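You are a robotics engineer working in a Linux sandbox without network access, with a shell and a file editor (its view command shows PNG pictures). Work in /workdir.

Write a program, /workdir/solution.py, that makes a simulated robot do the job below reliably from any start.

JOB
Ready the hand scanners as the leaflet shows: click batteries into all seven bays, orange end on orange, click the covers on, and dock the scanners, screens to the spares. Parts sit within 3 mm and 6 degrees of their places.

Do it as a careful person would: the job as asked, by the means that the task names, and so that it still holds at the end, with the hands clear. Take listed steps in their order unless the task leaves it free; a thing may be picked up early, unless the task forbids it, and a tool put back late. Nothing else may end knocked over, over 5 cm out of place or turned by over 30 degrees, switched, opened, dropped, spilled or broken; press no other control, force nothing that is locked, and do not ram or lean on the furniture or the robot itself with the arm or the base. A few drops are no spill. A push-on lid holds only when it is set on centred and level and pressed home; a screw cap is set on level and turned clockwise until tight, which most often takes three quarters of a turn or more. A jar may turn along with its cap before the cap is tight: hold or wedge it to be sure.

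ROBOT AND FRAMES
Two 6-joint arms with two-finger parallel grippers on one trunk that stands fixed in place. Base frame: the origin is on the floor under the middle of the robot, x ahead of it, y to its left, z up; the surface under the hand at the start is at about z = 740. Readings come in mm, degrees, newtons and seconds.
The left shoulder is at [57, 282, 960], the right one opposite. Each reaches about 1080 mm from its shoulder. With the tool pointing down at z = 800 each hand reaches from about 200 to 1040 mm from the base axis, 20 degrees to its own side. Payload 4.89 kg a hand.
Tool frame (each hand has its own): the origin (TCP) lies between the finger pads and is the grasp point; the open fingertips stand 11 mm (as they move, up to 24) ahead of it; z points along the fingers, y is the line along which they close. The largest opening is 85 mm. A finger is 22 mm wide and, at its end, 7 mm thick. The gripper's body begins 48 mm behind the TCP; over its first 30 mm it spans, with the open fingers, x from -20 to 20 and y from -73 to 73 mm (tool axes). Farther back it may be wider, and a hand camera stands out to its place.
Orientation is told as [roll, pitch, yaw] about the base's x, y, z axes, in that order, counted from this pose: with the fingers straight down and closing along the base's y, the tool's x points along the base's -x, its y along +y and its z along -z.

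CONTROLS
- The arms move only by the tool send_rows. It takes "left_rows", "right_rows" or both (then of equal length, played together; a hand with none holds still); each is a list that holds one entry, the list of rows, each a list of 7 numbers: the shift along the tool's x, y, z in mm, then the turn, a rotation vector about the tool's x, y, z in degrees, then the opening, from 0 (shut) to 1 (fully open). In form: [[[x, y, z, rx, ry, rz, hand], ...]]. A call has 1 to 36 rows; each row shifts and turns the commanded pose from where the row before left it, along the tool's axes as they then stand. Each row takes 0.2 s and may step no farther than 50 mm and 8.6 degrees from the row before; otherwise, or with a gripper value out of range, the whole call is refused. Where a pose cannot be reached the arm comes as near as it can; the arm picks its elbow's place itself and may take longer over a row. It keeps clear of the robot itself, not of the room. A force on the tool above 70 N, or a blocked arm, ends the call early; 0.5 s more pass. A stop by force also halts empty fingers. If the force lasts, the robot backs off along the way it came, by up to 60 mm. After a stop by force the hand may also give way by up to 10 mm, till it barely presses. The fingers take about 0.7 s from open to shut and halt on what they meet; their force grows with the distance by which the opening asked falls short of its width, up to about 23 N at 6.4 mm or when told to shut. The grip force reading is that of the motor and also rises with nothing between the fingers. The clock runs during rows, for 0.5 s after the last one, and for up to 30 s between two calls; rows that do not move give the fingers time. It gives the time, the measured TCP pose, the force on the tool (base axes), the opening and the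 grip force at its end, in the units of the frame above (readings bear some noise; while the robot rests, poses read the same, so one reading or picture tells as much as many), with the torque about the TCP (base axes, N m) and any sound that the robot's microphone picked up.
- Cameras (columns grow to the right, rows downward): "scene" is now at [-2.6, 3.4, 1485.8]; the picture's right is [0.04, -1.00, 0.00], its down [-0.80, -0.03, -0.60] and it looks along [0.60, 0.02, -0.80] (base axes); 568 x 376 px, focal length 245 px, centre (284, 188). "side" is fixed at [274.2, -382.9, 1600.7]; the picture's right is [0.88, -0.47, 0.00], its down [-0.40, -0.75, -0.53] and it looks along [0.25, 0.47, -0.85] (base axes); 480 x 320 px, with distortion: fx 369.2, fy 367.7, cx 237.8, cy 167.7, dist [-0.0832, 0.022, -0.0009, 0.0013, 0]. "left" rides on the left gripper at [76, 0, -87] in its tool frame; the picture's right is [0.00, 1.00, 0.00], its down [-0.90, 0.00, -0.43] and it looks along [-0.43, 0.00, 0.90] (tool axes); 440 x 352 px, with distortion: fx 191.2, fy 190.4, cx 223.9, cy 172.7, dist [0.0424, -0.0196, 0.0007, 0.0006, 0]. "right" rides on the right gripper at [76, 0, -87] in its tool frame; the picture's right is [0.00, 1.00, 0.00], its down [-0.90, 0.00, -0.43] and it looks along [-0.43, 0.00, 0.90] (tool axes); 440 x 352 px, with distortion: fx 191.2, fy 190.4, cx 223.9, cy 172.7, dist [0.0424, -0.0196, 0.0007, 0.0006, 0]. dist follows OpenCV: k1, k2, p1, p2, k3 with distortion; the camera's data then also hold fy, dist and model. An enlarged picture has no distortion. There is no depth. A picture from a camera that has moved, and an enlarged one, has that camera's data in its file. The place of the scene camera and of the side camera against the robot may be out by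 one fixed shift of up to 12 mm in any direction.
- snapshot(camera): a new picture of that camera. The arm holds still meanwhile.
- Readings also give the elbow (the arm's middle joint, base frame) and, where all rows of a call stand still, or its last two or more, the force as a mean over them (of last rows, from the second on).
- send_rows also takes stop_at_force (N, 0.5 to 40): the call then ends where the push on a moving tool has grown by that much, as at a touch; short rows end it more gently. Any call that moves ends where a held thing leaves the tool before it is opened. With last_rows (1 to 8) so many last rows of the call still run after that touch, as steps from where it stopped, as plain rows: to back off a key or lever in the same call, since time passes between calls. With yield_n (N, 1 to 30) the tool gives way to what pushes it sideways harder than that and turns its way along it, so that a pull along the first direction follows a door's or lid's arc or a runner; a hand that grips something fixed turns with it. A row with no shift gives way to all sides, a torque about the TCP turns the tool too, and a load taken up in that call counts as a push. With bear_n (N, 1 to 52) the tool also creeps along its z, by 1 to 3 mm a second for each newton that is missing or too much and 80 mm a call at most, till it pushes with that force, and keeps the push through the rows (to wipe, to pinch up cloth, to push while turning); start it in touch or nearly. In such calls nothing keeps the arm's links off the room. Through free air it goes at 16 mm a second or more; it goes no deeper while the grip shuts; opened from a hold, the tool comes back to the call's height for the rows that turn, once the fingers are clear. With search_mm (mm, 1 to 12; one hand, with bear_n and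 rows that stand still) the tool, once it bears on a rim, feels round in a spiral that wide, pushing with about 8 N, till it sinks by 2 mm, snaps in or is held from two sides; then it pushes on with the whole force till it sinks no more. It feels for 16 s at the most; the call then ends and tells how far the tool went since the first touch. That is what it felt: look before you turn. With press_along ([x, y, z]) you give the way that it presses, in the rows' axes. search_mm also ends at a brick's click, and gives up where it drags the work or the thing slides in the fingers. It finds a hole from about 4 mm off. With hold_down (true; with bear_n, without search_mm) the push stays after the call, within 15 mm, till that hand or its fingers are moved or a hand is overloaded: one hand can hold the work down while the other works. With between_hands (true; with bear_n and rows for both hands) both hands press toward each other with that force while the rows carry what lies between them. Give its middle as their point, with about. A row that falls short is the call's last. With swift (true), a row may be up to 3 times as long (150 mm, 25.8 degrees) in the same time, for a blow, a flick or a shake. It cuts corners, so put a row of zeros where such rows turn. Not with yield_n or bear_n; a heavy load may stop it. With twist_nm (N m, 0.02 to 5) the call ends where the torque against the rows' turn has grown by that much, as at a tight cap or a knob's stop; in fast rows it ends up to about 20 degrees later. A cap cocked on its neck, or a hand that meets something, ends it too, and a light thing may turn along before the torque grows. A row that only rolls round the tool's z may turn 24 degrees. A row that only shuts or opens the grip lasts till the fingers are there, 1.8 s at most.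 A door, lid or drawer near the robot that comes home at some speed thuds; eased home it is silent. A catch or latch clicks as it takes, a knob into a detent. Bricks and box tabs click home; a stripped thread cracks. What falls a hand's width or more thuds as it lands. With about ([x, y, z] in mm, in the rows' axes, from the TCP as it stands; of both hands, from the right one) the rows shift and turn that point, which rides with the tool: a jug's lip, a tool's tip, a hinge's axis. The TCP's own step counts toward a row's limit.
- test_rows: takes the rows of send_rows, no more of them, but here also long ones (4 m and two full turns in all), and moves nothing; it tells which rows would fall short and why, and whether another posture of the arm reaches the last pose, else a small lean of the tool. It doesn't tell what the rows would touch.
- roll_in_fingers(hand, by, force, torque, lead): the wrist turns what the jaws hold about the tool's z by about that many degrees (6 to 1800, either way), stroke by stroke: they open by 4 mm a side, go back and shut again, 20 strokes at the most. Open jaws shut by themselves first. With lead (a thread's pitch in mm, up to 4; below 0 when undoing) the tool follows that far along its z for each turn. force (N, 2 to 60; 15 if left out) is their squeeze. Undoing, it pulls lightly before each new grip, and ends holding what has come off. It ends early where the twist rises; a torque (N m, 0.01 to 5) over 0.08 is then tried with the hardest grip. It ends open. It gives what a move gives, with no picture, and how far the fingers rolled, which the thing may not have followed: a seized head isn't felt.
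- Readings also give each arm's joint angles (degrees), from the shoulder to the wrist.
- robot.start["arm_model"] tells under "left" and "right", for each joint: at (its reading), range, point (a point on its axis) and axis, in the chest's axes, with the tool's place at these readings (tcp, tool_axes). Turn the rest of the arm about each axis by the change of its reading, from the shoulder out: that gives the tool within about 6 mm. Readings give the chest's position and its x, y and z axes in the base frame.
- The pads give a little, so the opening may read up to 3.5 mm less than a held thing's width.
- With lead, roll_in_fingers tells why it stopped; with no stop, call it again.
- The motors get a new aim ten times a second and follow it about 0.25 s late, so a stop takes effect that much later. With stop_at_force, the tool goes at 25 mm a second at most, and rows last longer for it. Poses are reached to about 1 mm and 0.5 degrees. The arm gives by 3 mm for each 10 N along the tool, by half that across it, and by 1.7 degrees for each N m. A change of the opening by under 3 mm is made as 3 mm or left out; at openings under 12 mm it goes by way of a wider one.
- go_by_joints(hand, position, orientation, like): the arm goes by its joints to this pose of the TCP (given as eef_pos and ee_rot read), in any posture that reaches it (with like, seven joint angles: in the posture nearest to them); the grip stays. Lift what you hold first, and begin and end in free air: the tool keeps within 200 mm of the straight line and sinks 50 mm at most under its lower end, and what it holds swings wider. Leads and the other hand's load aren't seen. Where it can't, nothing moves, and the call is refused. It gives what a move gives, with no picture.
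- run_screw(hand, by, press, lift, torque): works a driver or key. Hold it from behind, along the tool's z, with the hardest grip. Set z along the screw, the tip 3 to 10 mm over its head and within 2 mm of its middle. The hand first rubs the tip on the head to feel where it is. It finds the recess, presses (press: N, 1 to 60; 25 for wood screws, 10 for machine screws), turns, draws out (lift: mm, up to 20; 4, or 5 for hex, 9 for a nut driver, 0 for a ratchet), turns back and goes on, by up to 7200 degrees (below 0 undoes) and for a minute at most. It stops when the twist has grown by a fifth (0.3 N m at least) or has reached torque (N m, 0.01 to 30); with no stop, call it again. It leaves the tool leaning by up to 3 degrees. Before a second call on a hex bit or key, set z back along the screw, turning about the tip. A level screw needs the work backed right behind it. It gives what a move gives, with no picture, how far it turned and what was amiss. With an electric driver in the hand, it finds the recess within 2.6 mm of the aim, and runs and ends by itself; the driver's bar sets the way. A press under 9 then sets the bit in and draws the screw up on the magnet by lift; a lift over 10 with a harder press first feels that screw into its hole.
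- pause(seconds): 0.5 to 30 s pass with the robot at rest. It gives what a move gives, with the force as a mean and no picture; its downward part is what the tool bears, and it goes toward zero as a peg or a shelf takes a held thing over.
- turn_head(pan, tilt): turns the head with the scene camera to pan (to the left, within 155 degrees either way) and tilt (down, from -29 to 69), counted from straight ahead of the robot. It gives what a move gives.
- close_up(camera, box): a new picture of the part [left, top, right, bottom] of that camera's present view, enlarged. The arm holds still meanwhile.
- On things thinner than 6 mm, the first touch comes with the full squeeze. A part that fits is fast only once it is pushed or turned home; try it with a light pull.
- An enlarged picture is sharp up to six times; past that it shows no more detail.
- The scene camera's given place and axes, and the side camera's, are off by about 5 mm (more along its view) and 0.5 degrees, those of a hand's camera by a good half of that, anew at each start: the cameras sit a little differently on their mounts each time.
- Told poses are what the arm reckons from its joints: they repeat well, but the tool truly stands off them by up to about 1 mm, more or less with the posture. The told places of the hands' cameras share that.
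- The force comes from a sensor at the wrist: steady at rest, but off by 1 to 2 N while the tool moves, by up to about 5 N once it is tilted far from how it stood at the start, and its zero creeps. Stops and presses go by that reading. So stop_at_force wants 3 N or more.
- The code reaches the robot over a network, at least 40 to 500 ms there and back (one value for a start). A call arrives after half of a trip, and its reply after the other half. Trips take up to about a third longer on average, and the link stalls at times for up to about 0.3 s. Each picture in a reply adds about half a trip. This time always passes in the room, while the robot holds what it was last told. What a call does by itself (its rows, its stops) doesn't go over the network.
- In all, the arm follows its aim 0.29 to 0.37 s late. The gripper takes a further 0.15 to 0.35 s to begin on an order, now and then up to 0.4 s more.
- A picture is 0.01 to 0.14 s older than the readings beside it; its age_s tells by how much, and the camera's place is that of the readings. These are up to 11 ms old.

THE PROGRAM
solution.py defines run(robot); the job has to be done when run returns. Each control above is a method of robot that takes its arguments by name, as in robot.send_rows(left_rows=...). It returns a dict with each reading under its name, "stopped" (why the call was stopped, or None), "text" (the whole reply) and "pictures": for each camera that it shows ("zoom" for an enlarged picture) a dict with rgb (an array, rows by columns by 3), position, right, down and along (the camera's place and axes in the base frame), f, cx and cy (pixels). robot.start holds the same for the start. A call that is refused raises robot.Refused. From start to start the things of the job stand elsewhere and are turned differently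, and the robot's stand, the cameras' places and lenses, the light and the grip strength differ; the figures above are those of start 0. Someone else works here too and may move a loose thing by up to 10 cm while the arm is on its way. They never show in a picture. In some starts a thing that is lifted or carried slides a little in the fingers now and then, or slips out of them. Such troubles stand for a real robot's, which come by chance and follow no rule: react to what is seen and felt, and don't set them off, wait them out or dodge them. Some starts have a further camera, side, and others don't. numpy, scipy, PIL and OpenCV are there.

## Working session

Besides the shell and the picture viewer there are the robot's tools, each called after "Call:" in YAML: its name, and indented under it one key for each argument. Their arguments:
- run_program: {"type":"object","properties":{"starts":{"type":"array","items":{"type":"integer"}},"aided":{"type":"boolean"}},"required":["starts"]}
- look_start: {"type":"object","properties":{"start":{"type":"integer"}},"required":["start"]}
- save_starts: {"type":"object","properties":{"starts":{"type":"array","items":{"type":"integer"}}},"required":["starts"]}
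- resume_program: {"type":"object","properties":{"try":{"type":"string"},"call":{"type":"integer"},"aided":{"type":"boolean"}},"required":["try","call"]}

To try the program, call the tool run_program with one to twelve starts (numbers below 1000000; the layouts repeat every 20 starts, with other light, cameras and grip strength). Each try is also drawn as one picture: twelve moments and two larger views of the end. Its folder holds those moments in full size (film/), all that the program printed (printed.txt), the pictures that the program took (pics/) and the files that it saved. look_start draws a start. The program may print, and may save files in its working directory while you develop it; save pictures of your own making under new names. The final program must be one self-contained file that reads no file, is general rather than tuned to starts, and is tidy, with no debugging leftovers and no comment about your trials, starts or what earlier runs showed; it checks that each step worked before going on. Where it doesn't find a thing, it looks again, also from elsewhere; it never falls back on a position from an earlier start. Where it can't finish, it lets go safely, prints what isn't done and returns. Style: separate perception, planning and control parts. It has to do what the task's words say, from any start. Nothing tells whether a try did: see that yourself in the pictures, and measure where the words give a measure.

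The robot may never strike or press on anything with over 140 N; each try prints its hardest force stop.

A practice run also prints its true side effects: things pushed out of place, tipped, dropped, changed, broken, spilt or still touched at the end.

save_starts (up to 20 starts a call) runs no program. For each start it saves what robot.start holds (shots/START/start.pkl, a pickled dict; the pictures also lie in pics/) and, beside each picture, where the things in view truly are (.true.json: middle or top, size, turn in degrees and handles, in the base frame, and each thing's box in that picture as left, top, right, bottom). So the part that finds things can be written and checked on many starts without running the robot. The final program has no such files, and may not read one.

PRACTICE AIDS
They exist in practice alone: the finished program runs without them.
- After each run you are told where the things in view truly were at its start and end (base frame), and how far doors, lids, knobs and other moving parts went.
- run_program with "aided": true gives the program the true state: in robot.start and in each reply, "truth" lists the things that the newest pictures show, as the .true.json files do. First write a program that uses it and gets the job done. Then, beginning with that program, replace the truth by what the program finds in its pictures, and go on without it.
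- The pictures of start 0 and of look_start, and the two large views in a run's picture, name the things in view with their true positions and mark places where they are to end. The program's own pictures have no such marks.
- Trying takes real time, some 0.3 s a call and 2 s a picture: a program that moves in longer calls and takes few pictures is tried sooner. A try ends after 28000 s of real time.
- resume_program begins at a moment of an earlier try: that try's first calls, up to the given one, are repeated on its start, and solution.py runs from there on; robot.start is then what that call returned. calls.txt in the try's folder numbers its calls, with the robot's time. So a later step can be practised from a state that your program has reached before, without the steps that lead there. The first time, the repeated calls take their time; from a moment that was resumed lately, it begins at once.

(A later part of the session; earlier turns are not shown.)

```bash
cd /workdir && cat src/b_percept.py
```

```text
# ======================================================================================
# Perception: models of the parts
# ======================================================================================

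# Colour measures (weights of red, green and blue) that rise across an edge.
LIGHT = np.array([0.35, 0.5, 0.15])
RED = np.array([1.0, 0.0, 0.0])
GREEN = np.array([0.0, 1.0, 0.0])
WARM = np.array([0.6, 0.0, -0.8])
YELLOW = np.array([0.6, 0.5, -0.6])

SPARE_BAYS = [shift(x, -38.2, 16.0) for x in (-96, -32, 32, 96)]
DOCKS = [shift(x, 46.6, 16.0) for x in (-90, 0, 90)]
DOCK_DEPTH = 28.0
SCANNER_BAY = shift(0, -5.0, 18.5)
COVER_SEAT = shift(0, -5.0, 22.0)
UPRIGHT = turn(z=180) @ turn(x=90) @ shift(0, 75, -11)


def edge(a, b, colour, count, trim=1.5, face=(0, 0, 1)):
    """Points on the edge a-b as rows (point, tangent, side, colour).

    The colour measure is higher on the left of the edge, seen from outside its face.
    """
    a, b = np.array(a, float), np.array(b, float)
    length = np.linalg.norm(b - a)
    tangent = (b - a) / length
    along = np.linspace(trim, length - trim, count) if count > 1 else [length / 2]
    return [np.r_[a + tangent * s, tangent, np.cross(face, tangent), colour] for s in along]


def outline(x0, x1, y0, y1, z, colour, count, trim=1.5):
    """The near, right, far and left edge of a level rectangle that is richer in the colour."""
    corners = [(x0, y0, z), (x1, y0, z), (x1, y1, z), (x0, y1, z)]
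    return [edge(corners[k], corners[(k + 1) % 4], colour, count, trim) for k in range(4)]


def placed(model, pose, eye):
    """The edges of a model that sits at the pose."""
    rows = np.array(model(carry(inverse(pose), eye)))
    turned = (rows[:, 3:9].reshape(-1, 3) @ pose[:3, :3].T).reshape(-1, 6)
    return list(np.hstack([carry(pose, rows[:, :3]), turned, rows[:, 9:]]))


def bay_edges(bay, eye, rim, depth):
    """The printed floor of an empty bay, as far as its rim lets the eye see it."""
    x, y, floor = bay[:3, 3]

    def border(middle, half, sign, seen_from):
        lip = middle + sign * (half + rim)
        hidden_to = lip + (lip - seen_from) * depth / (eye[2] - floor - depth)
        if sign * (hidden_to - middle) < half:
            return lip, floor + depth
        return middle + sign * half, floor

    (right, z1), (left, z2) = border(x, 18, 1, eye[0]), border(x, 18, -1, eye[0])
    (far, z3), (near, z4) = border(y, 28, 1, eye[1]), border(y, 28, -1, eye[1])
    rows = edge((right, y - 24, z1), (right, y + 12, z1), LIGHT, 8)
    rows += edge((left, y + 12, z2), (left, y - 24, z2), LIGHT, 8)
    rows += edge((x + 16, far, z3), (x - 16, far, z3), RED, 7)
    rows += edge((x - 16, near, z4), (x + 16, near, z4), LIGHT, 7)
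    rows += edge((x - 15, y + 14.5, floor), (x + 15, y + 14.5, floor), WARM, 8)
    for pad in (x - 9, x, x + 9):
        sides = outline(pad - 2.6, pad + 2.6, y + 21.1, y + 27.0, floor + 0.1, GREEN, 1)
        rows += sides[0] + sides[1] + sides[3]
    return rows


def dock_edges(dock):
    x, y, floor = dock[:3, 3]
    top = floor + DOCK_DEPTH
    sides = outline(x - 34.8, x + 34.8, y - 17.8, y + 17.8, top, LIGHT, 6, 4)
    del sides[2]
    sides += outline(x - 30.6, x + 30.6, y - 13.6, y + 13.6, top, -LIGHT, 6, 4)
    return sum(sides, [])


def cradle_edges(eye, bays=SPARE_BAYS, docks=()):
    rows = [row for bay in bays for row in bay_edges(bay, eye, 0.6, 3.0)]
    return rows + [row for dock in docks for row in dock_edges(dock)]


def scanner_edges(eye, bay=False):
    """The yellow bands on a scanner's back and, if asked, its empty bay."""
    z = 22.0
    rows = edge((26, -39.6, z), (-26, -39.6, z), YELLOW, 10)
    rows += edge((-26, 29.2, z), (26, 29.2, z), YELLOW, 10)
    rows += edge((26, 53.9, z), (-26, 53.9, z), YELLOW, 10)
    if eye[0] < 27:
        rows += edge((28, -71, z), (28, -41, z), YELLOW, 7) + edge((28, 31, z), (28, 52, z), YELLOW, 5)
    if eye[0] > -27:
        rows += edge((-28, -41, z), (-28, -71, z), YELLOW, 7) + edge((-28, 52, z), (-28, 31, z), YELLOW, 5)
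    return rows + (bay_edges(SCANNER_BAY, eye, 1.1, 3.5) if bay else [])


def battery_edges(eye):
    z = 13.0
    rows = sum(outline(-15.1, 15.1, -25.1, 11.1, z + 0.1, RED, 8, 2), [])
    rows += edge((-17, 15, z), (17, 15, z), WARM, 10)
    if eye[1] < 26:
        rows += edge((17, 28, z), (-17, 28, z), WARM, 8)
    if eye[0] < 17:
        rows += edge((18, 16, z), (18, 28, z), WARM, 4)
    if eye[0] > -17:
        rows += edge((-18, 28, z), (-18, 16, z), WARM, 4)
    return rows


def cover_edges(eye):
    """A cover's dark silhouette: the foot of each wall that the eye sees, the top of the others."""
    walls = (eye[1] < -32, eye[0] > 22, eye[1] > 32, eye[0] < -22)
    tops, feet = (outline(-22, 22, -32, 32, z, -LIGHT, 12, 2) for z in (12.0, 0.0))
    return sum((foot if seen else top for top, foot, seen in zip(tops, feet, walls)), [])


PAINTS = {"table": (140, 145, 150), "grey": (90, 95, 102), "dark": (50, 55, 62), "white": (170, 178, 190),
          "yellow": (200, 160, 30), "orange": (190, 95, 35), "blue": (35, 65, 125)}
CELL = 2.0


def painted(width, length, patches):
    """A part as seen from above, one pixel to a cell, from patches (x0, x1, y0, y1, paint)."""
    x, y = np.meshgrid(np.arange(width) - (width - 1) / 2, np.arange(length) - (length - 1) / 2)
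    image = np.full((length, width, 3), PAINTS["table"], np.float32)
    for x0, x1, y0, y1, paint in patches:
        image[(x > x0) & (x < x1) & (y > y0) & (y < y1)] = PAINTS[paint]
    return cv2.resize(image, None, fx=1 / CELL, fy=1 / CELL, interpolation=cv2.INTER_AREA)


def bay_patches(bay):
    x, y = bay[:2, 3]
    return [(x - 18, x + 18, y - 28, y + 15, "white"), (x - 18, x + 18, y + 15, y + 28, "orange")]


# size: width, length and height; stamp: its look at the levels, to be matched with at least that
# score; edges: its fine model.
Kind = namedtuple("Kind", "name size stamp levels score edges")

CRADLE = Kind("cradle", (270, 155, 44),
              painted(262, 146, [(-135, 135, -78, 78, "dark"), *sum(map(bay_patches, SPARE_BAYS), [])]),
              (16,), 0.68, cradle_edges)
SCANNER = Kind("scanner", (56, 150, 22),
               painted(62, 158, [(-28, 28, -75, 75, "dark"), (-28, 28, -75, -40, "yellow"),
                                 (-28, 28, 29, 54, "yellow"), (-18, 18, -33, 23, "grey")]),
               (22,), 0.62, scanner_edges)
BAY = Kind("bay", (36, 56, 0), painted(42, 62, [(-21, 21, -31, 31, "dark"), *bay_patches(shift())]),
           (0,), 0.7, None)
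BATTERY = Kind("battery", (36, 56, 13),
               painted(38, 58, [(-18, 18, -28, 15, "blue"), (-15, 15, -25, 11, "white"),
                                (-18, 18, 15, 28, "orange")]),
               (13,), 0.55, battery_edges)
COVER = Kind("cover", (44, 64, 12), painted(54, 74, [(-22, 22, -32, 32, "dark")]), (0, 12), 0.72, cover_edges)


# ======================================================================================
# Perception: pictures
# ======================================================================================

Marks = namedtuple("Marks", "points pixels normals tried")
Fit = namedtuple("Fit", "pose support count")


def gripper_boxes(opening):
    """Boxes (low corner, high corner) in the tool frame that hold the gripper's parts."""
    half, tip = opening / 2, fingertip_lead(opening)
    boxes = [((-38, -40, -150), (38, 40, -72)), ((-21, -45, -80), (21, 45, -56))]
    for x, y0, y1, z0, z1 in ((11.5, half - 1, half + 6.5, tip - 7, tip + 1),
                              (12, half - 1, half + 13, tip - 40, tip - 6.5),
                              (21, half - 3, half + 33, tip - 62, tip - 37),
                              (21, 5, 75, -95, tip - 58)):
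        boxes += [((-x, y0, z0), (x, y1, z1)), ((-x, -y1, z0), (x, -y0, z1))]
    return boxes


def body(kind, pose, margin=1.0):
    """The box (pose, low corner, high corner) that holds a part."""
    width, length, height = kind.size
    return pose, (-width / 2 - margin, -length / 2 - margin, 0), (width / 2 + margin, length / 2 + margin, height + margin)


def told_pose(picture):
    u, _, vt = np.linalg.svd(np.column_stack([picture[k] for k in ("right", "down", "along")]))
    pose = shift(*picture["position"])
    pose[:3, :3] = u @ vt
    return pose


class View:
    """One picture with its camera, and the boxes (pose, low, high) that block its sight."""

    def __init__(self, picture, pose, blockers=()):
        self.image = picture["rgb"].astype(np.float32)
        self.pose = pose
        self.lens = np.array([[picture["f"], 0, picture["cx"] - 0.5],
                              [0, picture.get("fy", picture["f"]), picture["cy"] - 0.5], [0, 0, 1]])
        self.blockers = list(blockers)

    def project(self, points, camera=None):
        rays = carry(inverse(self.pose if camera is None else camera), points) @ self.lens.T
        return rays[..., :2] / np.maximum(rays[..., 2:], 1.0)

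    def sample(self, pixels):
        pixels = pixels.astype(np.float32)
        return cv2.remap(self.image, pixels[..., 0], pixels[..., 1], cv2.INTER_CUBIC,
                         borderMode=cv2.BORDER_REPLICATE)

    def hidden(self, points, boxes):
        hidden = np.zeros(len(points), bool)
        for pose, low, high in boxes:
            back = inverse(pose)
            eye = carry(back, self.pose[:3, 3])
            rays = carry(back, points) - eye + 1e-9
            a, b = (np.array(low) - eye) / rays, (np.array(high) - eye) / rays
            enter, leave = np.minimum(a, b).max(-1), np.maximum(a, b).min(-1)
            hidden |= (enter < leave) & (enter < 1) & (leave > 0)
        return hidden

    def sees(self, points):
        pixels = self.project(points)
        framed = np.all((pixels > 3) & (pixels < np.array(self.image.shape[1::-1]) - 4), -1)
        return framed & ~self.hidden(points, self.blockers)

    def lifted(self, kind, pose, z):
        """The pose at that height at which the part would look the same."""
        ray = carry(pose, (0, 0, kind.size[2])) - self.pose[:3, 3]
        return shift(*ray * (z - pose[2, 3]) / ray[2]) @ pose

    def plan(self, frame, radius, levels):
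        """The lightest of the level planes about the frame, as seen from above."""
        cells = int(2 * radius / CELL) + 1
        planes = []
        for z in levels:
            corner = inverse(self.pose) @ frame @ shift(-radius, -radius, z)
            mapping = self.lens @ (corner[:3, [0, 1, 3]] * [CELL, CELL, 1])
            planes.append(cv2.warpPerspective(self.image, mapping, (cells, cells), borderMode=cv2.BORDER_REPLICATE,
                                              flags=cv2.INTER_LINEAR | cv2.WARP_INVERSE_MAP))
        return np.max(planes, axis=0)

    def find(self, kind, frame, radius):
        """Rough poses of what looks like the kind within the radius of the frame, the best first."""
        border = radius + max(kind.stamp.shape) * CELL / 2
        found = []
        for yaw in np.arange(0, 90, 6):
            turned = frame @ turn(z=yaw)
            plan = self.plan(turned, border, kind.levels)
            plan[::2, ::2] += 16  # a grain, so that faint shades score low
            for quarter in range(4):
                stamp = np.rot90(kind.stamp, -quarter).copy()
                scores = cv2.matchTemplate(plan, stamp, cv2.TM_CCOEFF_NORMED)
                peaks = (scores > kind.score) & (scores == cv2.dilate(scores, np.ones((15, 15))))
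                for cell in np.argwhere(peaks):
                    y, x = (cell + (np.array(stamp.shape[:2]) - 1) / 2) * CELL - border
                    if math.hypot(x, y) < radius:
                        found.append((scores[tuple(cell)], turned @ lying(x, y, 0, 90 * quarter)))
        best = []
        for score, pose in sorted(found, key=lambda pair: -pair[0]):
            if all(apart(pose, other) > 0.7 * kind.size[0] for other in best):
                if kind is not BATTERY or self.blueness(pose) > 1.3:
                    best.append(pose)
                    log('      like', kind.name, round(float(score), 2), fmt(pose))  #DBG
        return best

    def blueness(self, battery):
        """How much bluer than its label a battery's frame looks: about 1 where there is none."""
        x, y = np.meshgrid(np.arange(-19, 19.1), np.arange(-29, 15.1))
        colours = self.sample(self.project(carry(battery, np.dstack([x, y, np.full_like(x, 13)])))) + 10
        frame, label = np.percentile(colours[..., 2] / colours[..., 0], (88, 35))
        return frame / label

    def marks(self, model, pose, reach):
        """Seek the model's edges within reach (mm) of where the pose puts them."""
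        rows = np.array(model(carry(inverse(pose), self.pose[:3, 3])))
        rows = rows[self.sees(carry(pose, rows[:, :3]))]
        if not len(rows):
            return Marks(np.zeros((0, 3)), np.zeros((0, 2)), np.zeros((0, 2)), 0)
        points = rows[:, :3]
        pixels = self.project(carry(pose, points))
        along = self.project(carry(pose, points + 0.5 * rows[:, 3:6])) - pixels
        aside = self.project(carry(pose, points + 0.5 * rows[:, 6:9])) - pixels
        normals = along[:, ::-1] * [-1, 1] / np.linalg.norm(along, axis=1, keepdims=True)
        normals *= np.where((normals * aside).sum(1, keepdims=True) < 0, -1, 1)
        span = max(2.0, reach * 2 * np.median(np.linalg.norm(along, axis=1)))
        offsets = np.arange(-span, span + 0.01, 0.25)
        line = pixels[:, None] + normals[:, None] * offsets[:, None]
        colours = sum(self.sample(line + along[:, None] * k) for k in (-2, -1, 0, 1, 2)) / 5
        measure = (colours * rows[:, None, 9:]).sum(2).astype(np.float32)
        slope = 4 * np.gradient(cv2.GaussianBlur(measure, (13, 1), 2.0), axis=1)
        best = slope[:, 1:-1].argmax(1) + 1
        before, peak, after = (slope[np.arange(len(best)), best + k] for k in (-1, 0, 1))
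        fine = np.clip(0.5 * (before - after) / np.minimum(before - 2 * peak + after, -1e-6), -1, 1)
        found = (peak > 2.0) & (peak >= before) & (peak >= after)
        pixels = pixels + normals * (offsets[best] + 0.25 * fine)[:, None]
        return Marks(points[found], pixels[found], normals[found], len(rows))

    def misses(self, marks, pose, camera=None):
        """How many pixels each mark lies off the model's edge."""
        return ((self.project(carry(pose, marks.points), camera) - marks.pixels) * marks.normals).sum(1)

    def fit(self, model, guess, spread, reaches=(4, 2, 1, 0.7)):
        """The pose near the guess that lays the model's edges on those in the picture.

        spread tells how far each of the guess's three shifts and three turns may be out.
        """
        prior = np.diag(1 / np.square(spread))
        six = np.zeros(6)
        for reach in reaches:
            marks = self.marks(model, guess @ nudge(six), reach)
            if len(marks.points) < 8:
                return Fit(guess, 0.0, 0)
            pose = guess @ nudge(six)
            base = self.misses(marks, pose)
            slopes = np.stack([self.misses(marks, guess @ nudge(six + 0.01 * axis)) - base
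                               for axis in np.eye(6)], 1) / 0.01
            step = np.zeros(6)
            for scale in (1.0, 0.6, 0.35, 0.2, 0.2):
                misses = base + slopes @ step
                weighted = slopes.T * (4 / (1 + (misses / max(0.3, 1.5 * scale * reach)) ** 2))
                step -= np.linalg.solve(weighted @ slopes + prior, weighted @ misses + prior @ (six + step))
            six += step
        pose = guess @ nudge(six)
        count = int((np.abs(self.misses(marks, pose)) < 0.8).sum())
        return Fit(pose, count / marks.tried, count)


def calibrate(views, cradle):
    """The mount error of a hand's camera and the cradle's pose, from views of the empty cradle.

    Each view may also be a little out by itself, as the told poses of the arm are.
    """
    def unpack(x):
        slips = x[10:].reshape(-1, 3)
        return [shift(*own) @ view.pose @ nudge(x[:6]) for view, own in zip(views, slips)], cradle @ lying(*x[6:10])

    def misfit(x):
        cameras, pose = unpack(x)
        misses = [view.misses(seen, pose, camera) for view, seen, camera in zip(views, marks, cameras)]
        return np.concatenate([m / (1 + (m / 0.3) ** 2) ** 0.25 for m in misses] + [0.5 * x / spread])

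    marks = []
    for view in views:
        rough = view.find(CRADLE, cradle, 25) or [cradle]
        fit = view.fit(cradle_edges, rough[0], (8, 8, 6, 1, 1, 3), (6, 4, 2, 1, 0.7))
        log('   cal view', fmt(fit))  #DBG
        if fit.support < 0.7:
            raise Trouble("the cradle is not where it was seen")
        marks.append(view.marks(cradle_edges, fit.pose, 0.7))
    spread = np.r_[3, 3, 5, 0.5, 0.5, 0.5, 30, 30, 0.5, 5, np.full(3 * len(views), 0.35)]
    x = least_squares(misfit, np.zeros(len(spread)), method="lm").x
    log('   calib', np.round(x, 2).tolist())  #DBG
    if np.abs(x[10:]).max() > 1.8:
        raise Trouble("the views of the cradle disagree")
    return nudge(x[:6]), unpack(x)[1]
```

```bash
cd /workdir && cat src/c_scene.py
```

```text
# ======================================================================================
# Perception: what lies where
# ======================================================================================

WORK_AREA = shift(650, 0, TABLE)
WORK_RADIUS = 540.0

# How far a guess may be out, as three shifts and three turns.
LEVEL = (5, 5, 0.4, 0.05, 0.05, 6)
NEAR_LEVEL = (5, 5, 2.5, 0.1, 0.1, 4)
ANYHOW = (8, 8, 8, 10, 10, 8)
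IN_HAND = (3, 1, 4, 1, 4, 1)


class Part:
    def __init__(self, kind, pose):
        self.kind, self.pose = kind, pose


class Seat:
    """A place on a host part, and whether a part of the kind has clicked into it."""

    def __init__(self, kind, host, offset):
        self.kind, self.host, self.offset = kind, host, offset
        self.filled = False

    @property
    def pose(self):
        return self.host.pose @ self.offset


class Scene:
    """Where the parts were last seen, and how far the job has come."""

    def __init__(self):
        self.cradle = Part(CRADLE, None)
        self.loose = []
        self.seats = [Seat(BATTERY, self.cradle, bay) for bay in SPARE_BAYS]
        self.seats += [Seat(SCANNER, self.cradle, dock @ UPRIGHT) for dock in DOCKS]
        self.overview, self.dark, self.shown = None, None, []

    def lying(self, kind):
        return [part for part in self.loose if part.kind is kind]

    def vacant(self, kind):
        return [seat for seat in self.seats if seat.kind is kind and not seat.filled]

    def seated(self, kind):
        return [seat for seat in self.seats if seat.kind is kind and seat.filled]

    def lacks(self, kind):
        return len(self.lying(kind)) < len(self.vacant(kind))

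    def bodies(self):
        """The boxes of all known parts."""
        boxes = [(self.cradle.pose, (-135, -78, 0), (135, 78, 19)), (self.cradle.pose, (-125, 28, 0), (125, 65, 44))]
        return boxes + [body(thing.kind, thing.pose, 0) for thing in self.loose + [s for s in self.seats if s.filled]]

    def read(self, view):
        """Take the parts' places from a view of the whole table."""
        cradles, scanners = sightings(view, CRADLE), sightings(view, SCANNER)
        if not cradles or len(scanners) < len(self.vacant(SCANNER)):
            raise Trouble("the cradle or a scanner is not to be seen")
        if self.cradle.pose is None:
            self.loose = [Part(SCANNER, pose) for pose in scanners[:len(DOCKS)]]
            self.seats += [Seat(kind, part, offset) for part in self.loose
                           for kind, offset in ((BATTERY, SCANNER_BAY), (COVER, COVER_SEAT))]
        self.cradle.pose = cradles[0]
        self.loose = self.lying(SCANNER)
        if self.loose:
            moves = [[math.sqrt(apart(part.pose, pose)) for pose in scanners] for part in self.loose]
            for known, seen in zip(*linear_sum_assignment(moves)):
                self.loose[known].pose = scanners[seen]
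        self.read_small_parts(view, WORK_AREA, WORK_RADIUS)
        green = view.plan(WORK_AREA, WORK_RADIUS, (0,))[..., 1].astype(np.uint8)
        self.overview, self.dark = view, cv2.medianBlur(green, 11) < 0.5 * cv2.medianBlur(green, 151)
        self.shown = [(pose, np.array(low) - 8, np.array(high) + 8) for pose, low, high in self.bodies()]

    def read_small_parts(self, view, area, radius):
        """Add the loose batteries and covers that the view shows and that aren't known yet."""
        for kind in filter(self.lacks, (BATTERY, COVER)):
            for pose in sightings(view, kind, area, radius):
                known = [thing.pose for thing in self.lying(kind) + self.seated(kind)]
                if self.lacks(kind) and all(apart(view.lifted(kind, pose, at[2, 3]), at) > 20 for at in known):
                    self.loose.append(Part(kind, self.resting(view, kind, pose)))

    def resting(self, view, kind, pose):
        """The pose of a part that was taken to lie on the table, lifted onto the host under it."""
        for host, height in [(self.cradle, 17.0)] + [(scanner, 21.0) for scanner in self.lying(SCANNER)]:
            lifted = view.lifted(kind, pose, TABLE + height)
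            if np.all(np.abs(carry(inverse(host.pose), lifted[:3, 3])[:2]) < np.array(host.kind.size[:2]) / 2):
                return lifted
        return pose

    def strangeness(self, points):
        """The share of the points at which the overview shows something dark that is no part of the job."""
        eye = self.overview.pose[:3, 3]
        ground = eye + (points - eye) * (TABLE - eye[2]) / (points[:, 2:] - eye[2])
        cells = np.round((carry(inverse(WORK_AREA), ground)[:, :2] + WORK_RADIUS) / CELL).astype(int)
        columns, rows = np.clip(cells, 0, len(self.dark) - 1).T
        return float(np.mean(self.dark[rows, columns] & ~self.overview.hidden(ground, self.shown)))

    def correct(self, cradle):
        """Shift all that the overview showed by as much as it was wrong about the cradle."""
        error = shift(*(cradle - self.cradle.pose)[:2, 3])
        self.cradle.pose = cradle
        for part in self.loose:
            part.pose = error @ part.pose
        return error

    def host_edges(self, seat):
        """The model of the seat's host as it now is."""
        bays = [s for s in self.seats if s.host is seat.host and s.kind is BATTERY]

        def model(eye):
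            if seat.host is not self.cradle:
                rows = scanner_edges(eye, bay=not bays[0].filled)
            elif seat.kind is BATTERY:
                return cradle_edges(eye, [bay.offset for bay in bays if not bay.filled])
            else:
                rows = [row for dock, s in zip(DOCKS, self.seats[len(SPARE_BAYS):]) if not s.filled
                        for row in dock_edges(dock)]
            return rows + [row for bay in bays if bay.filled for row in placed(battery_edges, bay.offset, eye)]
        return model

    def sight_host(self, view, seat):
        """Take the pose of the seat's host from a close view, in which a bay serves as the landmark."""
        bays = [s for s in self.seats if s.host is seat.host and s.kind is BATTERY]
        bay = min(bays, key=lambda other: apart(other.pose, seat.pose))
        found = view.find(BATTERY if bay.filled else BAY, bay.pose, 22)
        guess = found[0] @ inverse(bay.offset) if found else seat.host.pose
        if abs(wrap(yaw_of(guess) - yaw_of(seat.host.pose))) < 5:
            guess = shift(*(guess @ bay.offset - bay.pose)[:3, 3]) @ seat.host.pose
        around = self.host_edges(seat)
        fit = view.fit(lambda eye: placed(around, inverse(bay.offset), eye), guess @ bay.offset, NEAR_LEVEL, (3, 2, 1, 0.7))
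        log('   host', len(found), fmt(fit), 'was', fmt(bay.pose))  #DBG
        if fit.support < 0.6 or fit.count < 25:
            raise Trouble(f"the {seat.host.kind.name} is not where it was seen")
        seat.host.pose = fit.pose @ inverse(bay.offset)


def sightings(view, kind, area=WORK_AREA, radius=WORK_RADIUS):
    """The poses of all that looks like a part of the kind lying on the table."""
    fits = [(rough, view.fit(kind.edges, rough, (2, 2, 0.1, 0.01, 0.01, 3), (4, 2, 1.5)))
            for rough in view.find(kind, area, radius)]
    return [fit.pose if fit.support > 0.6 else rough for rough, fit in fits]


def sight(view, part):
    """The exact pose of a loose part, from a close view of the place where it was last seen."""
    kind, guess = part.kind, lying(*part.pose[:3, 3], yaw_of(part.pose))
    for rough in sorted(view.find(kind, guess, 32), key=lambda pose: apart(pose, guess)):
        if kind is COVER and abs(wrap(yaw_of(rough) - yaw_of(guess))) > 90:
            rough = rough @ turn(z=180)
        fit = view.fit(kind.edges, rough, LEVEL, (3, 2, 1, 0.7))
        log('   sight', kind.name, fmt(fit), 'was', fmt(part.pose))  #DBG
        if fit.support < 0.85:
            askew = view.fit(kind.edges, rough, ANYHOW, (5, 4, 3, 2, 1, 0.7))
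            log('   sight anyhow', kind.name, fmt(askew))  #DBG
            if askew.support > fit.support + 0.12:
                fit = askew
        if fit.support > 0.6:
            return fit.pose
    raise Trouble(f"the {kind.name} is not where it was seen")


def sight_held(view, model, tool, held):
    """The pose in the tool's frame of a part that may have slid in the fingers."""
    fit = view.fit(lambda eye: placed(model, held, eye), tool, IN_HAND, (6, 4, 2, 1, 0.7))
    log('   held', fmt(Fit(inverse(tool) @ fit.pose @ held, *fit[1:])), 'moved', np.round(difference(tool, fit.pose), 1).tolist())  #DBG
    if fit.support < 0.5:
        raise Trouble("the part sits askew in the fingers")
    return inverse(tool) @ fit.pose @ held
```

```bash
cd /workdir && cat src/d_plan.py
```

```text
# ======================================================================================
# Planning
# ======================================================================================

CARRY_HEIGHT = TABLE + 72.0
FINGER_GAP = 3.0
MEETING_SLOPE = 55.0
CAMERA = np.array([76.0, 0.0, -87.0])
SIGHT_LINE = np.array([-0.43, 0.0, 0.903])
TIP_HEIGHTS = {"battery": 5.5, "cover": 4.0, "scanner": 4.0}

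# tool: the tool's pose in the part's frame; width: what lies between the fingers.
Grip = namedtuple("Grip", "tool width yaw")
# twin: the turn in the seat of a part that fits either way round.
Transfer = namedtuple("Transfer", "cost side grip part seat twin")


class Kinematics:
    """One arm's joints: where they put the tool, and whether they can follow a way."""

    def __init__(self, model, chest):
        self.moving = [k for k, (low, high) in enumerate(model["range"]) if high > low]
        self.rest = np.array(model["at"])[self.moving]
        self.limits = np.array(model["range"])[self.moving]
        self.points = carry(chest, model["point"])[self.moving]
        axes = np.array(model["axis"])[self.moving] @ chest[:3, :3].T
        self.axes = axes / np.linalg.norm(axes, axis=1, keepdims=True)
        self.cross = np.array([np.cross(np.eye(3), axis) for axis in self.axes])
        tool = shift(*model["tcp"])
        tool[:3, :3] = Rotation.from_matrix(np.transpose(model["tool_axes"])).as_matrix()
        self.tool = chest @ tool

    def forward(self, joints):
        """The tool's pose, and its shift and turn for a degree of each joint."""
        pose, points, axes = np.eye(4), [], []
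        for angle, point, axis, cross in zip(np.radians(joints - self.rest), self.points, self.axes, self.cross):
            points.append(pose[:3, :3] @ point + pose[:3, 3])
            axes.append(pose[:3, :3] @ axis)
            link = np.eye(4)
            link[:3, :3] += math.sin(angle) * cross + (1 - math.cos(angle)) * cross @ cross
            link[:3, 3] = point - link[:3, :3] @ point
            pose = pose @ link
        pose = pose @ self.tool
        shifts = np.radians(np.cross(axes, pose[:3, 3] - np.array(points)))
        return pose, np.hstack([shifts, axes]).T

    def solve(self, joints, goal):
        """The joints near the given ones that put the tool at the goal, or None."""
        for _ in range(25):
            pose, slopes = self.forward(joints)
            miss = (difference(pose, goal).reshape(2, 3) @ pose[:3, :3].T).ravel()
            if np.abs(miss).max() < 0.3:
                return joints
            step = np.linalg.solve(slopes.T @ slopes + 1e-3 * np.eye(len(joints)), slopes.T @ miss)
            joints = joints + step * min(1.0, 25 / np.abs(step).max())
        return None

    def room(self, joints):
        """How far the joints are from the nearest of their limits, and the elbow from being straight."""
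        spare = np.minimum(joints - self.limits[:, 0], self.limits[:, 1] - joints)
        return float((spare - (0, 0, 10, 0, 0, 0)).min())

    def strain(self, *poses):
        """A cost that grows near the limits of the joints: infinite if a pose is out of reach."""
        joints, least = self.rest, math.inf
        for pose in poses:
            joints = self.solve(joints, pose)
            if joints is None:
                return math.inf
            joints[-1] = wrap(joints[-1])
            least = min(least, self.room(joints))
        return 600 / least if least > 8 else math.inf

    def follows(self, joints, poses):
        for pose in poses:
            joints = self.solve(joints, pose)
            if joints is None or self.room(joints) < 1:
                return False
        return True


def sweeps(start, goal):
    """The ways from start to goal as lists of poses, the wrist's shorter way round first."""
    _, _, z, w = Rotation.from_matrix(start[:3, :3].T @ goal[:3, :3]).as_quat()
    roll = wrap(2 * math.degrees(math.atan2(z, w)))
    swing = difference(start, goal @ turn(z=-roll))
    for angle in (roll, roll - math.copysign(360, roll)):
        count = int(max(abs(angle) / 33, np.linalg.norm(swing[3:]) / 16, np.linalg.norm(swing[:3]) / 160)) + 1
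        yield [start @ nudge(swing * k / count) @ turn(z=angle * k / count) for k in range(1, count + 1)]


def route(arm, joints, start, goal, height, lane):
    """Up to the height, back to x = lane, across with the wrist's turn, and out and down again."""
    def in_lane(pose):
        return shift(x=min(0.0, lane - pose[0, 3])) @ pose

    above_start, above_goal = (at_height(pose, max(height, pose[2, 3])) for pose in (start, goal))
    for sweep in sweeps(in_lane(above_start), in_lane(above_goal)):
        poses = [above_start, in_lane(above_start), *sweep, above_goal, goal]
        if arm.follows(joints, poses):
            return poses
    raise Trouble("the arm has no way there")


def tool_pose(x, y, z, yaw=0.0, pitch=0.0):
    return lying(x, y, z, yaw) @ turn(y=pitch) @ FINGERS_DOWN


def viewpoint(target, distance, yaw, pitch=0.0):
    """The tool's pose at which its camera looks at the target point from that distance."""
    tool = tool_pose(0, 0, 0, yaw, pitch)
    return shift(*(target - carry(tool, CAMERA + distance * SIGHT_LINE))) @ tool


def over_part(grasp):
    """Where the camera sees the whole part before the fingers go down to it."""
    return grasp @ shift(-18, 0, -64)


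def over_seat(tool):
    """Where the camera sees the seat beside the part in the fingers."""
    return shift(z=46) @ tool @ shift(x=-46)


def grips(kind):
    """The grips from above: across the part or along it, at its middle or to either side."""
    width, length, _ = kind.size
    for span, yaws in ((width, (90, -90)), (length, (0, 180))):
        if span + 2 * FINGER_GAP < 85:
            for yaw in yaws:
                for aside in (0, -6, 6) if span == width else (0,):
                    height = TIP_HEIGHTS[kind.name] + fingertip_lead(span)
                    yield Grip(lying(0, aside, height, yaw) @ FINGERS_DOWN, span, yaw)


def awkwardness(scene, part, grip):
    """A cost for a grip: off the part's middle, close to other things, the camera far out."""
    tool = part.pose @ grip.tool
    steps = np.linspace(0, 1, 7)
    points = carry(tool, [(x, y, high[2]) for low, high in gripper_boxes(grip.width + 2 * FINGER_GAP)[2:8]
                          for x in low[0] + steps * (high[0] - low[0]) for y in low[1] + steps * (high[1] - low[1])])
    clearance = 10.0
    for pose, low, high in scene.bodies():
        if apart(pose, part.pose) > 10:
            local = carry(inverse(pose), points)
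            beside = np.maximum(local - high, np.array(low) - local)
            clearance = min(clearance, np.maximum(beside[:, :2].max(1), 4 * beside[:, 2]).min())
    overhang = carry(tool, CAMERA)[0] - scene.cradle.pose[0, 3] - 70
    return (25 * max(0.0, 4 - clearance) + 2000 * scene.strangeness(points) + 2 * max(0.0, overhang)
            + 2 * abs(grip.tool[1, 3]) + 50 * (grip.width > part.kind.size[0]))


def transfers(scene, arms, kind):
    """For each loose part of the kind and each vacant seat, the easiest way to bring it there."""
    options = list(grips(kind))
    twins = (turn(), turn(z=180)) if kind is COVER else (turn(),)

    def strains(pose, above):
        centred = {(side, grip.yaw): arms[side].strain(pose @ grip.tool, above(pose @ grip.tool))
                   for side in SIDES for grip in options if grip.tool[1, 3] == 0}
        return {(side, k): centred[side, grip.yaw] for side in SIDES for k, grip in enumerate(options)}

    def easiest(part, taking, seat):
        return min((Transfer(cost + putting[seat][n][side, k] + apart(part.pose, seat.pose) / 20, side, options[k], part, seat, twin)
                    for n, twin in enumerate(twins) for (side, k), cost in taking.items()), key=lambda way: way.cost)

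    putting = {seat: [strains(seat.pose @ twin, over_seat) for twin in twins] for seat in scene.vacant(kind)}
    table = []
    for part in scene.lying(kind):
        costs = [awkwardness(scene, part, grip) for grip in options]
        taking = {(side, k): strain + costs[k] for (side, k), strain in strains(part.pose, over_part).items()}
        table.append([easiest(part, taking, seat) for seat in putting])
    return table


def next_transfer(scene, arms, kind, side):
    """What to bring where next: all seats get a part in reach, and the hand of that side goes on first."""
    table = transfers(scene, arms, kind)
    costs = [[min(transfer.cost, 1e6) for transfer in row] for row in table]
    ways = [table[part][seat] for part, seat in zip(*linear_sum_assignment(costs))] if table else []
    if all(way.cost == math.inf for way in ways):
        raise Trouble(f"no {kind.name} is in sight and reach")
    return min(ways, key=lambda way: (way.cost > 150, way.cost == math.inf, way.side != side, way.cost))


# The right hand takes a scanner by its black end, with the camera on the side of the screen,
# leaning so that it reaches the docks and sees the whole scanner.
TOP_GRIP = Grip(shift(0, 63, 11) @ turn(x=90) @ turn(z=-90) @ turn(y=-20), 56.0, 0)


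def meeting_place(scene, slope):
    """A scanner's pose before the cradle as it changes hands, its black end up to the right."""
    x, y, _ = carry(scene.cradle.pose, (110, -185, 0))
    return lying(x, y, CARRY_HEIGHT + slope, 180) @ turn(x=slope)


def next_scanner(scene, arm):
    """The scanner to be docked next and the left hand's grip on it: one beside the docks goes first."""
    options = []
    for part in scene.lying(SCANNER):
        behind = max(0.0, carry(inverse(scene.cradle.pose), part.pose[:3, 3])[1] + 100)
        for grip in grips(SCANNER):
            strain = arm.strain(part.pose @ grip.tool, over_part(part.pose @ grip.tool))
            strain += arm.strain(*(meeting_place(scene, slope) @ grip.tool for slope in (0, MEETING_SLOPE)))
            options.append((strain + awkwardness(scene, part, grip) - behind, part, grip))
    cost, part, grip = min(options, key=lambda option: option[0])
    if cost == math.inf:
        raise Trouble("no scanner is in reach")
    return part, grip
```

```bash
cd /workdir && cat src/e_control.py
```

```text
# ======================================================================================
# Control: the hands
# ======================================================================================

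FULL_OPENING = 85.0
PARKED = {"left": tool_pose(400, 640, 1020), "right": tool_pose(400, -640, 1020)}


class Link:
    """The robot, with its latest readings and the clicks that were heard."""

    def __init__(self, robot):
        self.robot = robot
        self.readings = dict(robot.start)
        self.clicks = 0

    def call(self, control, **arguments):
        try:
            reply = getattr(self.robot, control)(**arguments)
        except self.robot.Refused as refusal:
            raise Trouble(f"{control} was refused: {refusal}") from refusal
        self.readings.update(reply)
        self.clicks += any(word in str(reply.get("heard", "")) for word in ("snap", "click"))
        #DBG{
        CALLS[0] += 1
        extra = [l for l in reply['text'].split('\n') if l and not l.startswith(('left_', 'right_', 'time_s', 'chest', 'head ', 'truth'))]
        side = 'left' if 'left_rows' in arguments else 'right'
        if control == 'send_rows':
            r = reply
            log('%3d t%.0f' % (CALLS[0], r['time_s']), side[0], len(arguments[side + '_rows'][0]), {k: v for k, v in arguments.items() if 'rows' not in k} or '', r[side + '_eef_pos'], r[side + '_ee_rot'], 'F', r[side + '_force'], 'w', r[side + '_grip_width'], r[side + '_gripper_force'], [e[:110] for e in extra if 'as much as was asked' not in e] or '')
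        #DBG}
        return reply

    def close_up(self, camera, box):
        return self.call("close_up", camera=camera, box=[int(v) for v in box])["pictures"]["zoom"]


class Hand:
    """One arm with its gripper and camera. Moves start from the measured pose."""

    def __init__(self, link, side):
        self.link, self.side = link, side
        start = link.robot.start
        chest = shift(*start["chest position"])
        chest[:3, :3] = Rotation.from_matrix(np.transpose(start["chest axes"])).as_matrix()
        self.arm = Kinematics(start["arm_model"][side], chest)
        self.mount = inverse(self.pose) @ told_pose(start["pictures"][side])
        self.picture_size = np.array(start["pictures"][side]["rgb"].shape[1::-1])
        self.calibrated = False
        self.opening = FULL_OPENING
        self.part, self.held, self.source = None, None, None

    def reading(self, name):
        return self.link.readings[f"{self.side}_{name}"]

    @property
    def pose(self):
        pose = shift(*self.reading("eef_pos"))
        pose[:3, :3] = Rotation.from_euler("xyz", self.reading("ee_rot"), degrees=True).as_matrix()
        return pose @ FINGERS_DOWN

    @property
    def width(self):
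        return self.reading("grip_width")

    def send(self, poses, step=45.0, spin=8.4, still=2, **options):
        """Go straight from pose to pose and stand still. Returns why it stopped early, if it did."""
        rows, at = [], self.pose
        for goal in poses:
            way = difference(at, goal)
            count = math.ceil(max(np.linalg.norm(way[:3]) / step, np.linalg.norm(way[3:]) / spin) - 1e-3)
            rows += [[*turn(*-way[3:] * k / count)[:3, :3] @ way[:3] / count, *way[3:] / count] for k in range(count)]
            at = goal
        rows = [[*map(float, row), self.opening / FULL_OPENING] for row in rows + [[0] * 6] * still]
        for first in range(0, len(rows), 36):
            stopped = self.link.call("send_rows", **{f"{self.side}_rows": [rows[first:first + 36]]}, **options)["stopped"]
            if self.part and self.width < 10:
                name, self.part = self.part.kind.name, None
                raise Trouble(f"the {name} slipped out of the {self.side} hand")
            if stopped:
                return stopped
        return None

    def move(self, *poses, step=None):
        """Go through free air and check the arrival."""
        stopped = self.send(poses, step or (30.0 if self.part else 45.0))
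        miss = difference(self.pose, poses[-1])
        if stopped or np.linalg.norm(miss[:3]) > 14 or np.linalg.norm(miss[3:]) > 4:
            raise Trouble(f"the {self.side} hand did not get through: {stopped or 'out of reach'}")

    def travel(self, goal, lane):
        """Go over the things on the table, turning the wrist the way round that its joints allow."""
        height = CARRY_HEIGHT + (self.held[2, 3] if self.part else 22.0)
        joints = np.array(self.reading("joint angles"))[self.arm.moving]
        self.move(*route(self.arm, joints, self.pose, goal, min(height, CARRY_HEIGHT + 32), lane))

    def settle(self, goal, tolerance):
        """Nudge the tool till it stands at the goal: its joints stick a little."""
        for gain in (1.0, 0.6, 0.6, 0.6, 0.6):
            miss = difference(self.pose, goal)
            if max(np.abs((goal - self.pose)[:2, 3]).max(), abs(miss[5]), np.abs(miss[3:5]).max() / 2) < tolerance:
                return
            self.move(self.pose @ nudge(gain * miss))

    def feel(self, goal, step=4.0):
        """Go to the goal slowly and stop at a touch. Returns whether there was one."""
        return bool(self.send([goal], step, still=1, stop_at_force=5))

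    def press(self, force):
        """Push straight down with the force."""
        down = (self.pose[:3, :3].T @ (0, 0, -1)).tolist()
        self.send([], still=12, bear_n=force, press_along=down)

    def open_to(self, opening):
        self.part, self.opening = None, float(min(opening, FULL_OPENING))
        self.send([], still=1)

    def take(self, part, width):
        """Shut the fingers on the part, which is that wide."""
        self.opening = 0.0
        self.send([], still=1)
        for _ in range(2):
            if self.width > width + 2:
                self.send([], still=3)
        if not width - 4 < self.width <= width + 2:
            raise Trouble(f"the {self.side} hand missed the {part.kind.name}")
        self.part, self.held = part, inverse(self.pose) @ part.pose

    def look(self, zoom=2.0, row=0.49):
        """An enlarged view of the middle of the camera's picture, at that share of its height."""
        middle, half = self.picture_size * (0.5, row), self.picture_size / (2 * zoom)
        picture = self.link.close_up(self.side, [*np.round(middle - half), *np.round(middle + half)])
        keep(self.side, picture, tool=self.pose, mount=self.mount, w=self.width, held=self.held if self.part else None)  #DBG
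        return View(picture, self.pose @ self.mount, [(self.pose, *box) for box in gripper_boxes(self.width)])


# ======================================================================================
# Control: the job
# ======================================================================================

class Job:
    ATTEMPTS = 6

    def __init__(self, robot):
        self.link = Link(robot)
        self.hands = {side: Hand(self.link, side) for side in SIDES}
        self.arms = {side: hand.arm for side, hand in self.hands.items()}
        self.scene = Scene()
        self.side = "right"
        self.overview_error = np.eye(4)

    def work(self):
        self.attempt(lambda: None, look_first=True)
        for side in SIDES:
            self.attempt(lambda: self.calibrate(side))
        for kind in (BATTERY, COVER):
            while self.scene.vacant(kind):
                self.attempt(lambda: self.insert(kind))
        while self.scene.vacant(SCANNER):
            self.attempt(self.dock)
        self.clear_hands()

    def attempt(self, step, look_first=False):
        """Do the step; after trouble clear the hands, look at the table anew and try again."""
        for left in reversed(range(self.ATTEMPTS)):
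            try:
                if look_first:
                    self.clear_hands()
                    self.survey()
                return step()
            except Trouble as trouble:
                print(f"Trouble: {trouble}.")
                log('TROUBLE', trouble)  #DBG
                look_first = True
                if not left:
                    raise

    # ---- getting about

    def lane(self):
        """Up to which x the hands may turn and go sideways: short of the leaflet and of docked scanners."""
        if self.scene.cradle.pose is None:
            return math.inf
        return self.scene.cradle.pose[0, 3] - (130 if self.scene.seated(SCANNER) else 10)

    def park(self, hand):
        if apart(hand.pose, PARKED[hand.side]) > 30:
            hand.travel(PARKED[hand.side], self.lane())

    def use(self, side):
        """The hand of that side, with the other one out of its way."""
        self.side = side
        self.park(self.hands["left" if side == "right" else "right"])
        return self.hands[side]

    def clear_hands(self):
        """Lay down what is held, draw the hands back and park them."""
        for hand in sorted(self.hands.values(), key=lambda hand: hand.part is not None):
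            if hand.part:
                self.lay_down(hand)
            if apart(hand.pose, PARKED[hand.side]) > 30 and self.scene.cradle.pose is not None:
                hand.open_to(max(hand.opening, hand.width + 2 * FINGER_GAP))
                hand.send([hand.pose @ shift(z=-45)], 15)
            self.park(hand)

    def lay_down(self, hand):
        goal = hand.source @ inverse(hand.held)
        hand.travel(shift(z=45) @ goal, self.lane())
        hand.feel(shift(z=-3) @ goal)

    # ---- looking

    def survey(self):
        """Look at the whole table with the head's camera."""
        self.link.call("turn_head", pan=0, tilt=51)
        height, width = self.link.robot.start["pictures"]["scene"]["rgb"].shape[:2]
        across, down = width // 4, height // 4
        tiles = [[self.link.close_up("scene", (left, top, left + across, top + down))
                  for left in range(across // 2, 3 * across, across)] for top in (down, 2 * down)]
        picture = dict(tiles[0][0], rgb=np.vstack([np.hstack([tile["rgb"] for tile in row]) for row in tiles]))
        keep('survey', picture, error=self.overview_error)  #DBG
        self.scene.read(View(picture, self.overview_error @ told_pose(picture)))
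        log('SURVEY', fmt(self.scene.cradle.pose), *['\n   ' + p.kind.name + fmt(p.pose) for p in self.scene.loose])  #DBG

    def calibrate(self, side):
        """Find how the hand's camera sits on its mount, from views of the cradle's empty bays."""
        hand, cradle = self.use(side), self.scene.cradle.pose
        hand.opening = FULL_OPENING
        views = []
        for distance, yaw, pitch in ((180, 75, 10), (235, 0, 0), (180, 0, 20), (180, -75, 10)):
            goal = viewpoint(carry(cradle, (0, -38, 16)), distance, yaw, pitch)
            if hand.arm.strain(goal) < math.inf:
                hand.travel(goal, math.inf)
                views.append(hand.look(1.4, 0.43))
        error, cradle = calibrate(views, cradle)
        hand.mount = hand.mount @ error
        self.overview_error = self.scene.correct(cradle) @ self.overview_error

    # ---- handling

    def pick(self, hand, part, grip):
        """Look at the part from above, go down beside it and take it."""
        log('PICK', hand.side, part.kind.name, fmt(part.pose), fmt(grip.tool))  #DBG
        hand.opening = grip.width + 2 * FINGER_GAP
        for _ in range(3):
            hand.travel(over_part(part.pose @ grip.tool), self.lane())
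            expected, part.pose = part.pose, sight(hand.look(1.7 if part.kind is SCANNER else 2), part)
            if apart(expected, part.pose) < 14 and np.abs(difference(expected, part.pose)[3:]).max() < 12:
                break
        grasp = part.pose @ grip.tool
        above = grasp @ shift(z=-44)
        hand.move(above)
        hand.settle(above, 0.8)
        if hand.feel(grasp, 5) and difference(hand.pose, grasp)[2] > 2.5:
            hand.send([hand.pose @ shift(z=-2)])
            hand.open_to(hand.opening + 12)
            raise Trouble(f"something is in the way of the fingers at the {part.kind.name}")
        hand.take(part, grip.width)
        hand.held = shift(y=-hand.held[1, 3]) @ hand.held
        hand.source = lying(*part.pose[:2, 3], TABLE, yaw_of(part.pose))
        hand.move(shift(z=30) @ hand.pose, step=10)

    def insert(self, kind):
        """Bring a battery or a cover to a seat and click it in."""
        way = next_transfer(self.scene, self.arms, kind, self.side)
        hand, seat = self.use(way.side), way.seat
        self.pick(hand, way.part, way.grip)
        log('PLACE', fmt(seat.pose))  #DBG
        for _ in range(3):
            hand.travel(over_seat(seat.pose @ way.twin @ inverse(hand.held)), self.lane())
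            view = hand.look()
            hand.held = sight_held(view, kind.edges, hand.pose, hand.held)
            view.blockers.append(body(kind, hand.pose @ hand.held))
            self.scene.sight_host(view, seat)
            if self.push_home(hand, seat.pose @ way.twin, 13 if kind is COVER else 7):
                return self.finish(hand, seat)
            hand.send([shift(z=25) @ hand.pose], 8)
        raise Trouble(f"the {kind.name} does not click in")

    def push_home(self, hand, seat, height):
        """Line the held part up at that height over its seat, lower it and push. Returns whether it clicked."""
        goal, clicks = seat @ inverse(hand.held), self.link.clicks
        above = shift(z=height) @ goal
        hand.move(at_height(above, hand.pose[2, 3]), above, step=20)
        hand.settle(above, 0.35)
        log('   lined', np.round(difference(seat, hand.pose @ hand.held), 2).tolist())  #DBG
        hand.feel(shift(z=-height - 3) @ hand.pose, 3)
        log('   touch', np.round(difference(seat, hand.pose @ hand.held), 2).tolist())  #DBG
        for force in (21, 27):
            if self.link.clicks == clicks:
                hand.press(force)
                log('   pressed', np.round(difference(seat, hand.pose @ hand.held), 2).tolist())  #DBG
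        return self.link.clicks > clicks

    def finish(self, hand, seat):
        """Let go of a part that has clicked in."""
        seat.filled = True
        self.scene.loose.remove(hand.part)
        hand.open_to(hand.width + 2 * FINGER_GAP + 2)
        hand.move(shift(z=45) @ hand.pose, step=15)

    def dock(self):
        """Lift a scanner with the left hand, pass it to the right one and push it into a dock."""
        part, grip = next_scanner(self.scene, self.arms["left"])
        seat = self.scene.vacant(SCANNER)[-1]
        left, right = self.use("left"), self.hands["right"]
        self.pick(left, part, grip)
        log('OFFER')  #DBG
        left.travel(meeting_place(self.scene, 0) @ inverse(left.held), self.lane())
        left.move(meeting_place(self.scene, MEETING_SLOPE) @ inverse(left.held))
        right.opening = TOP_GRIP.width + 18
        right.travel(left.pose @ left.held @ TOP_GRIP.tool @ shift(z=-60), math.inf)
        left.held = sight_held(left.look(1.5), scanner_edges, left.pose, left.held)
        part.pose = left.pose @ left.held
        right.look(1.5)  #DBG
        goal = part.pose @ TOP_GRIP.tool
        right.move(goal @ shift(z=-45))
        right.settle(goal @ shift(z=-45), 1.0)
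        if right.feel(goal, 5):
            raise Trouble("the right hand touched the scanner too early")
        right.take(part, TOP_GRIP.width)
        right.source = left.source
        left.open_to(grip.width + 18)
        left.move(left.pose @ shift(z=-70), step=20)
        left.look(1.5)  #DBG
        self.park(left)
        log('DOCK', fmt(right.held))  #DBG
        above = shift(z=48) @ seat.pose @ inverse(right.held)
        right.move(shift(*-120 * self.scene.cradle.pose[:3, 1]) @ above, above)
        view = right.look(1.5, 0.4)
        right.look(3, 0.3)  #DBG
        view.blockers.append(body(SCANNER, right.pose @ right.held))
        self.scene.sight_host(view, seat)
        if not self.push_home(right, seat.pose, 34):
            log('NO CLICK')  #DBG
        right.look(1.5, 0.4)  #DBG
        self.finish(right, seat)
        self.park(right)


def run(robot):
    job = Job(robot)
    try:
        job.work()
    except Trouble:
        print("Not done.")
```

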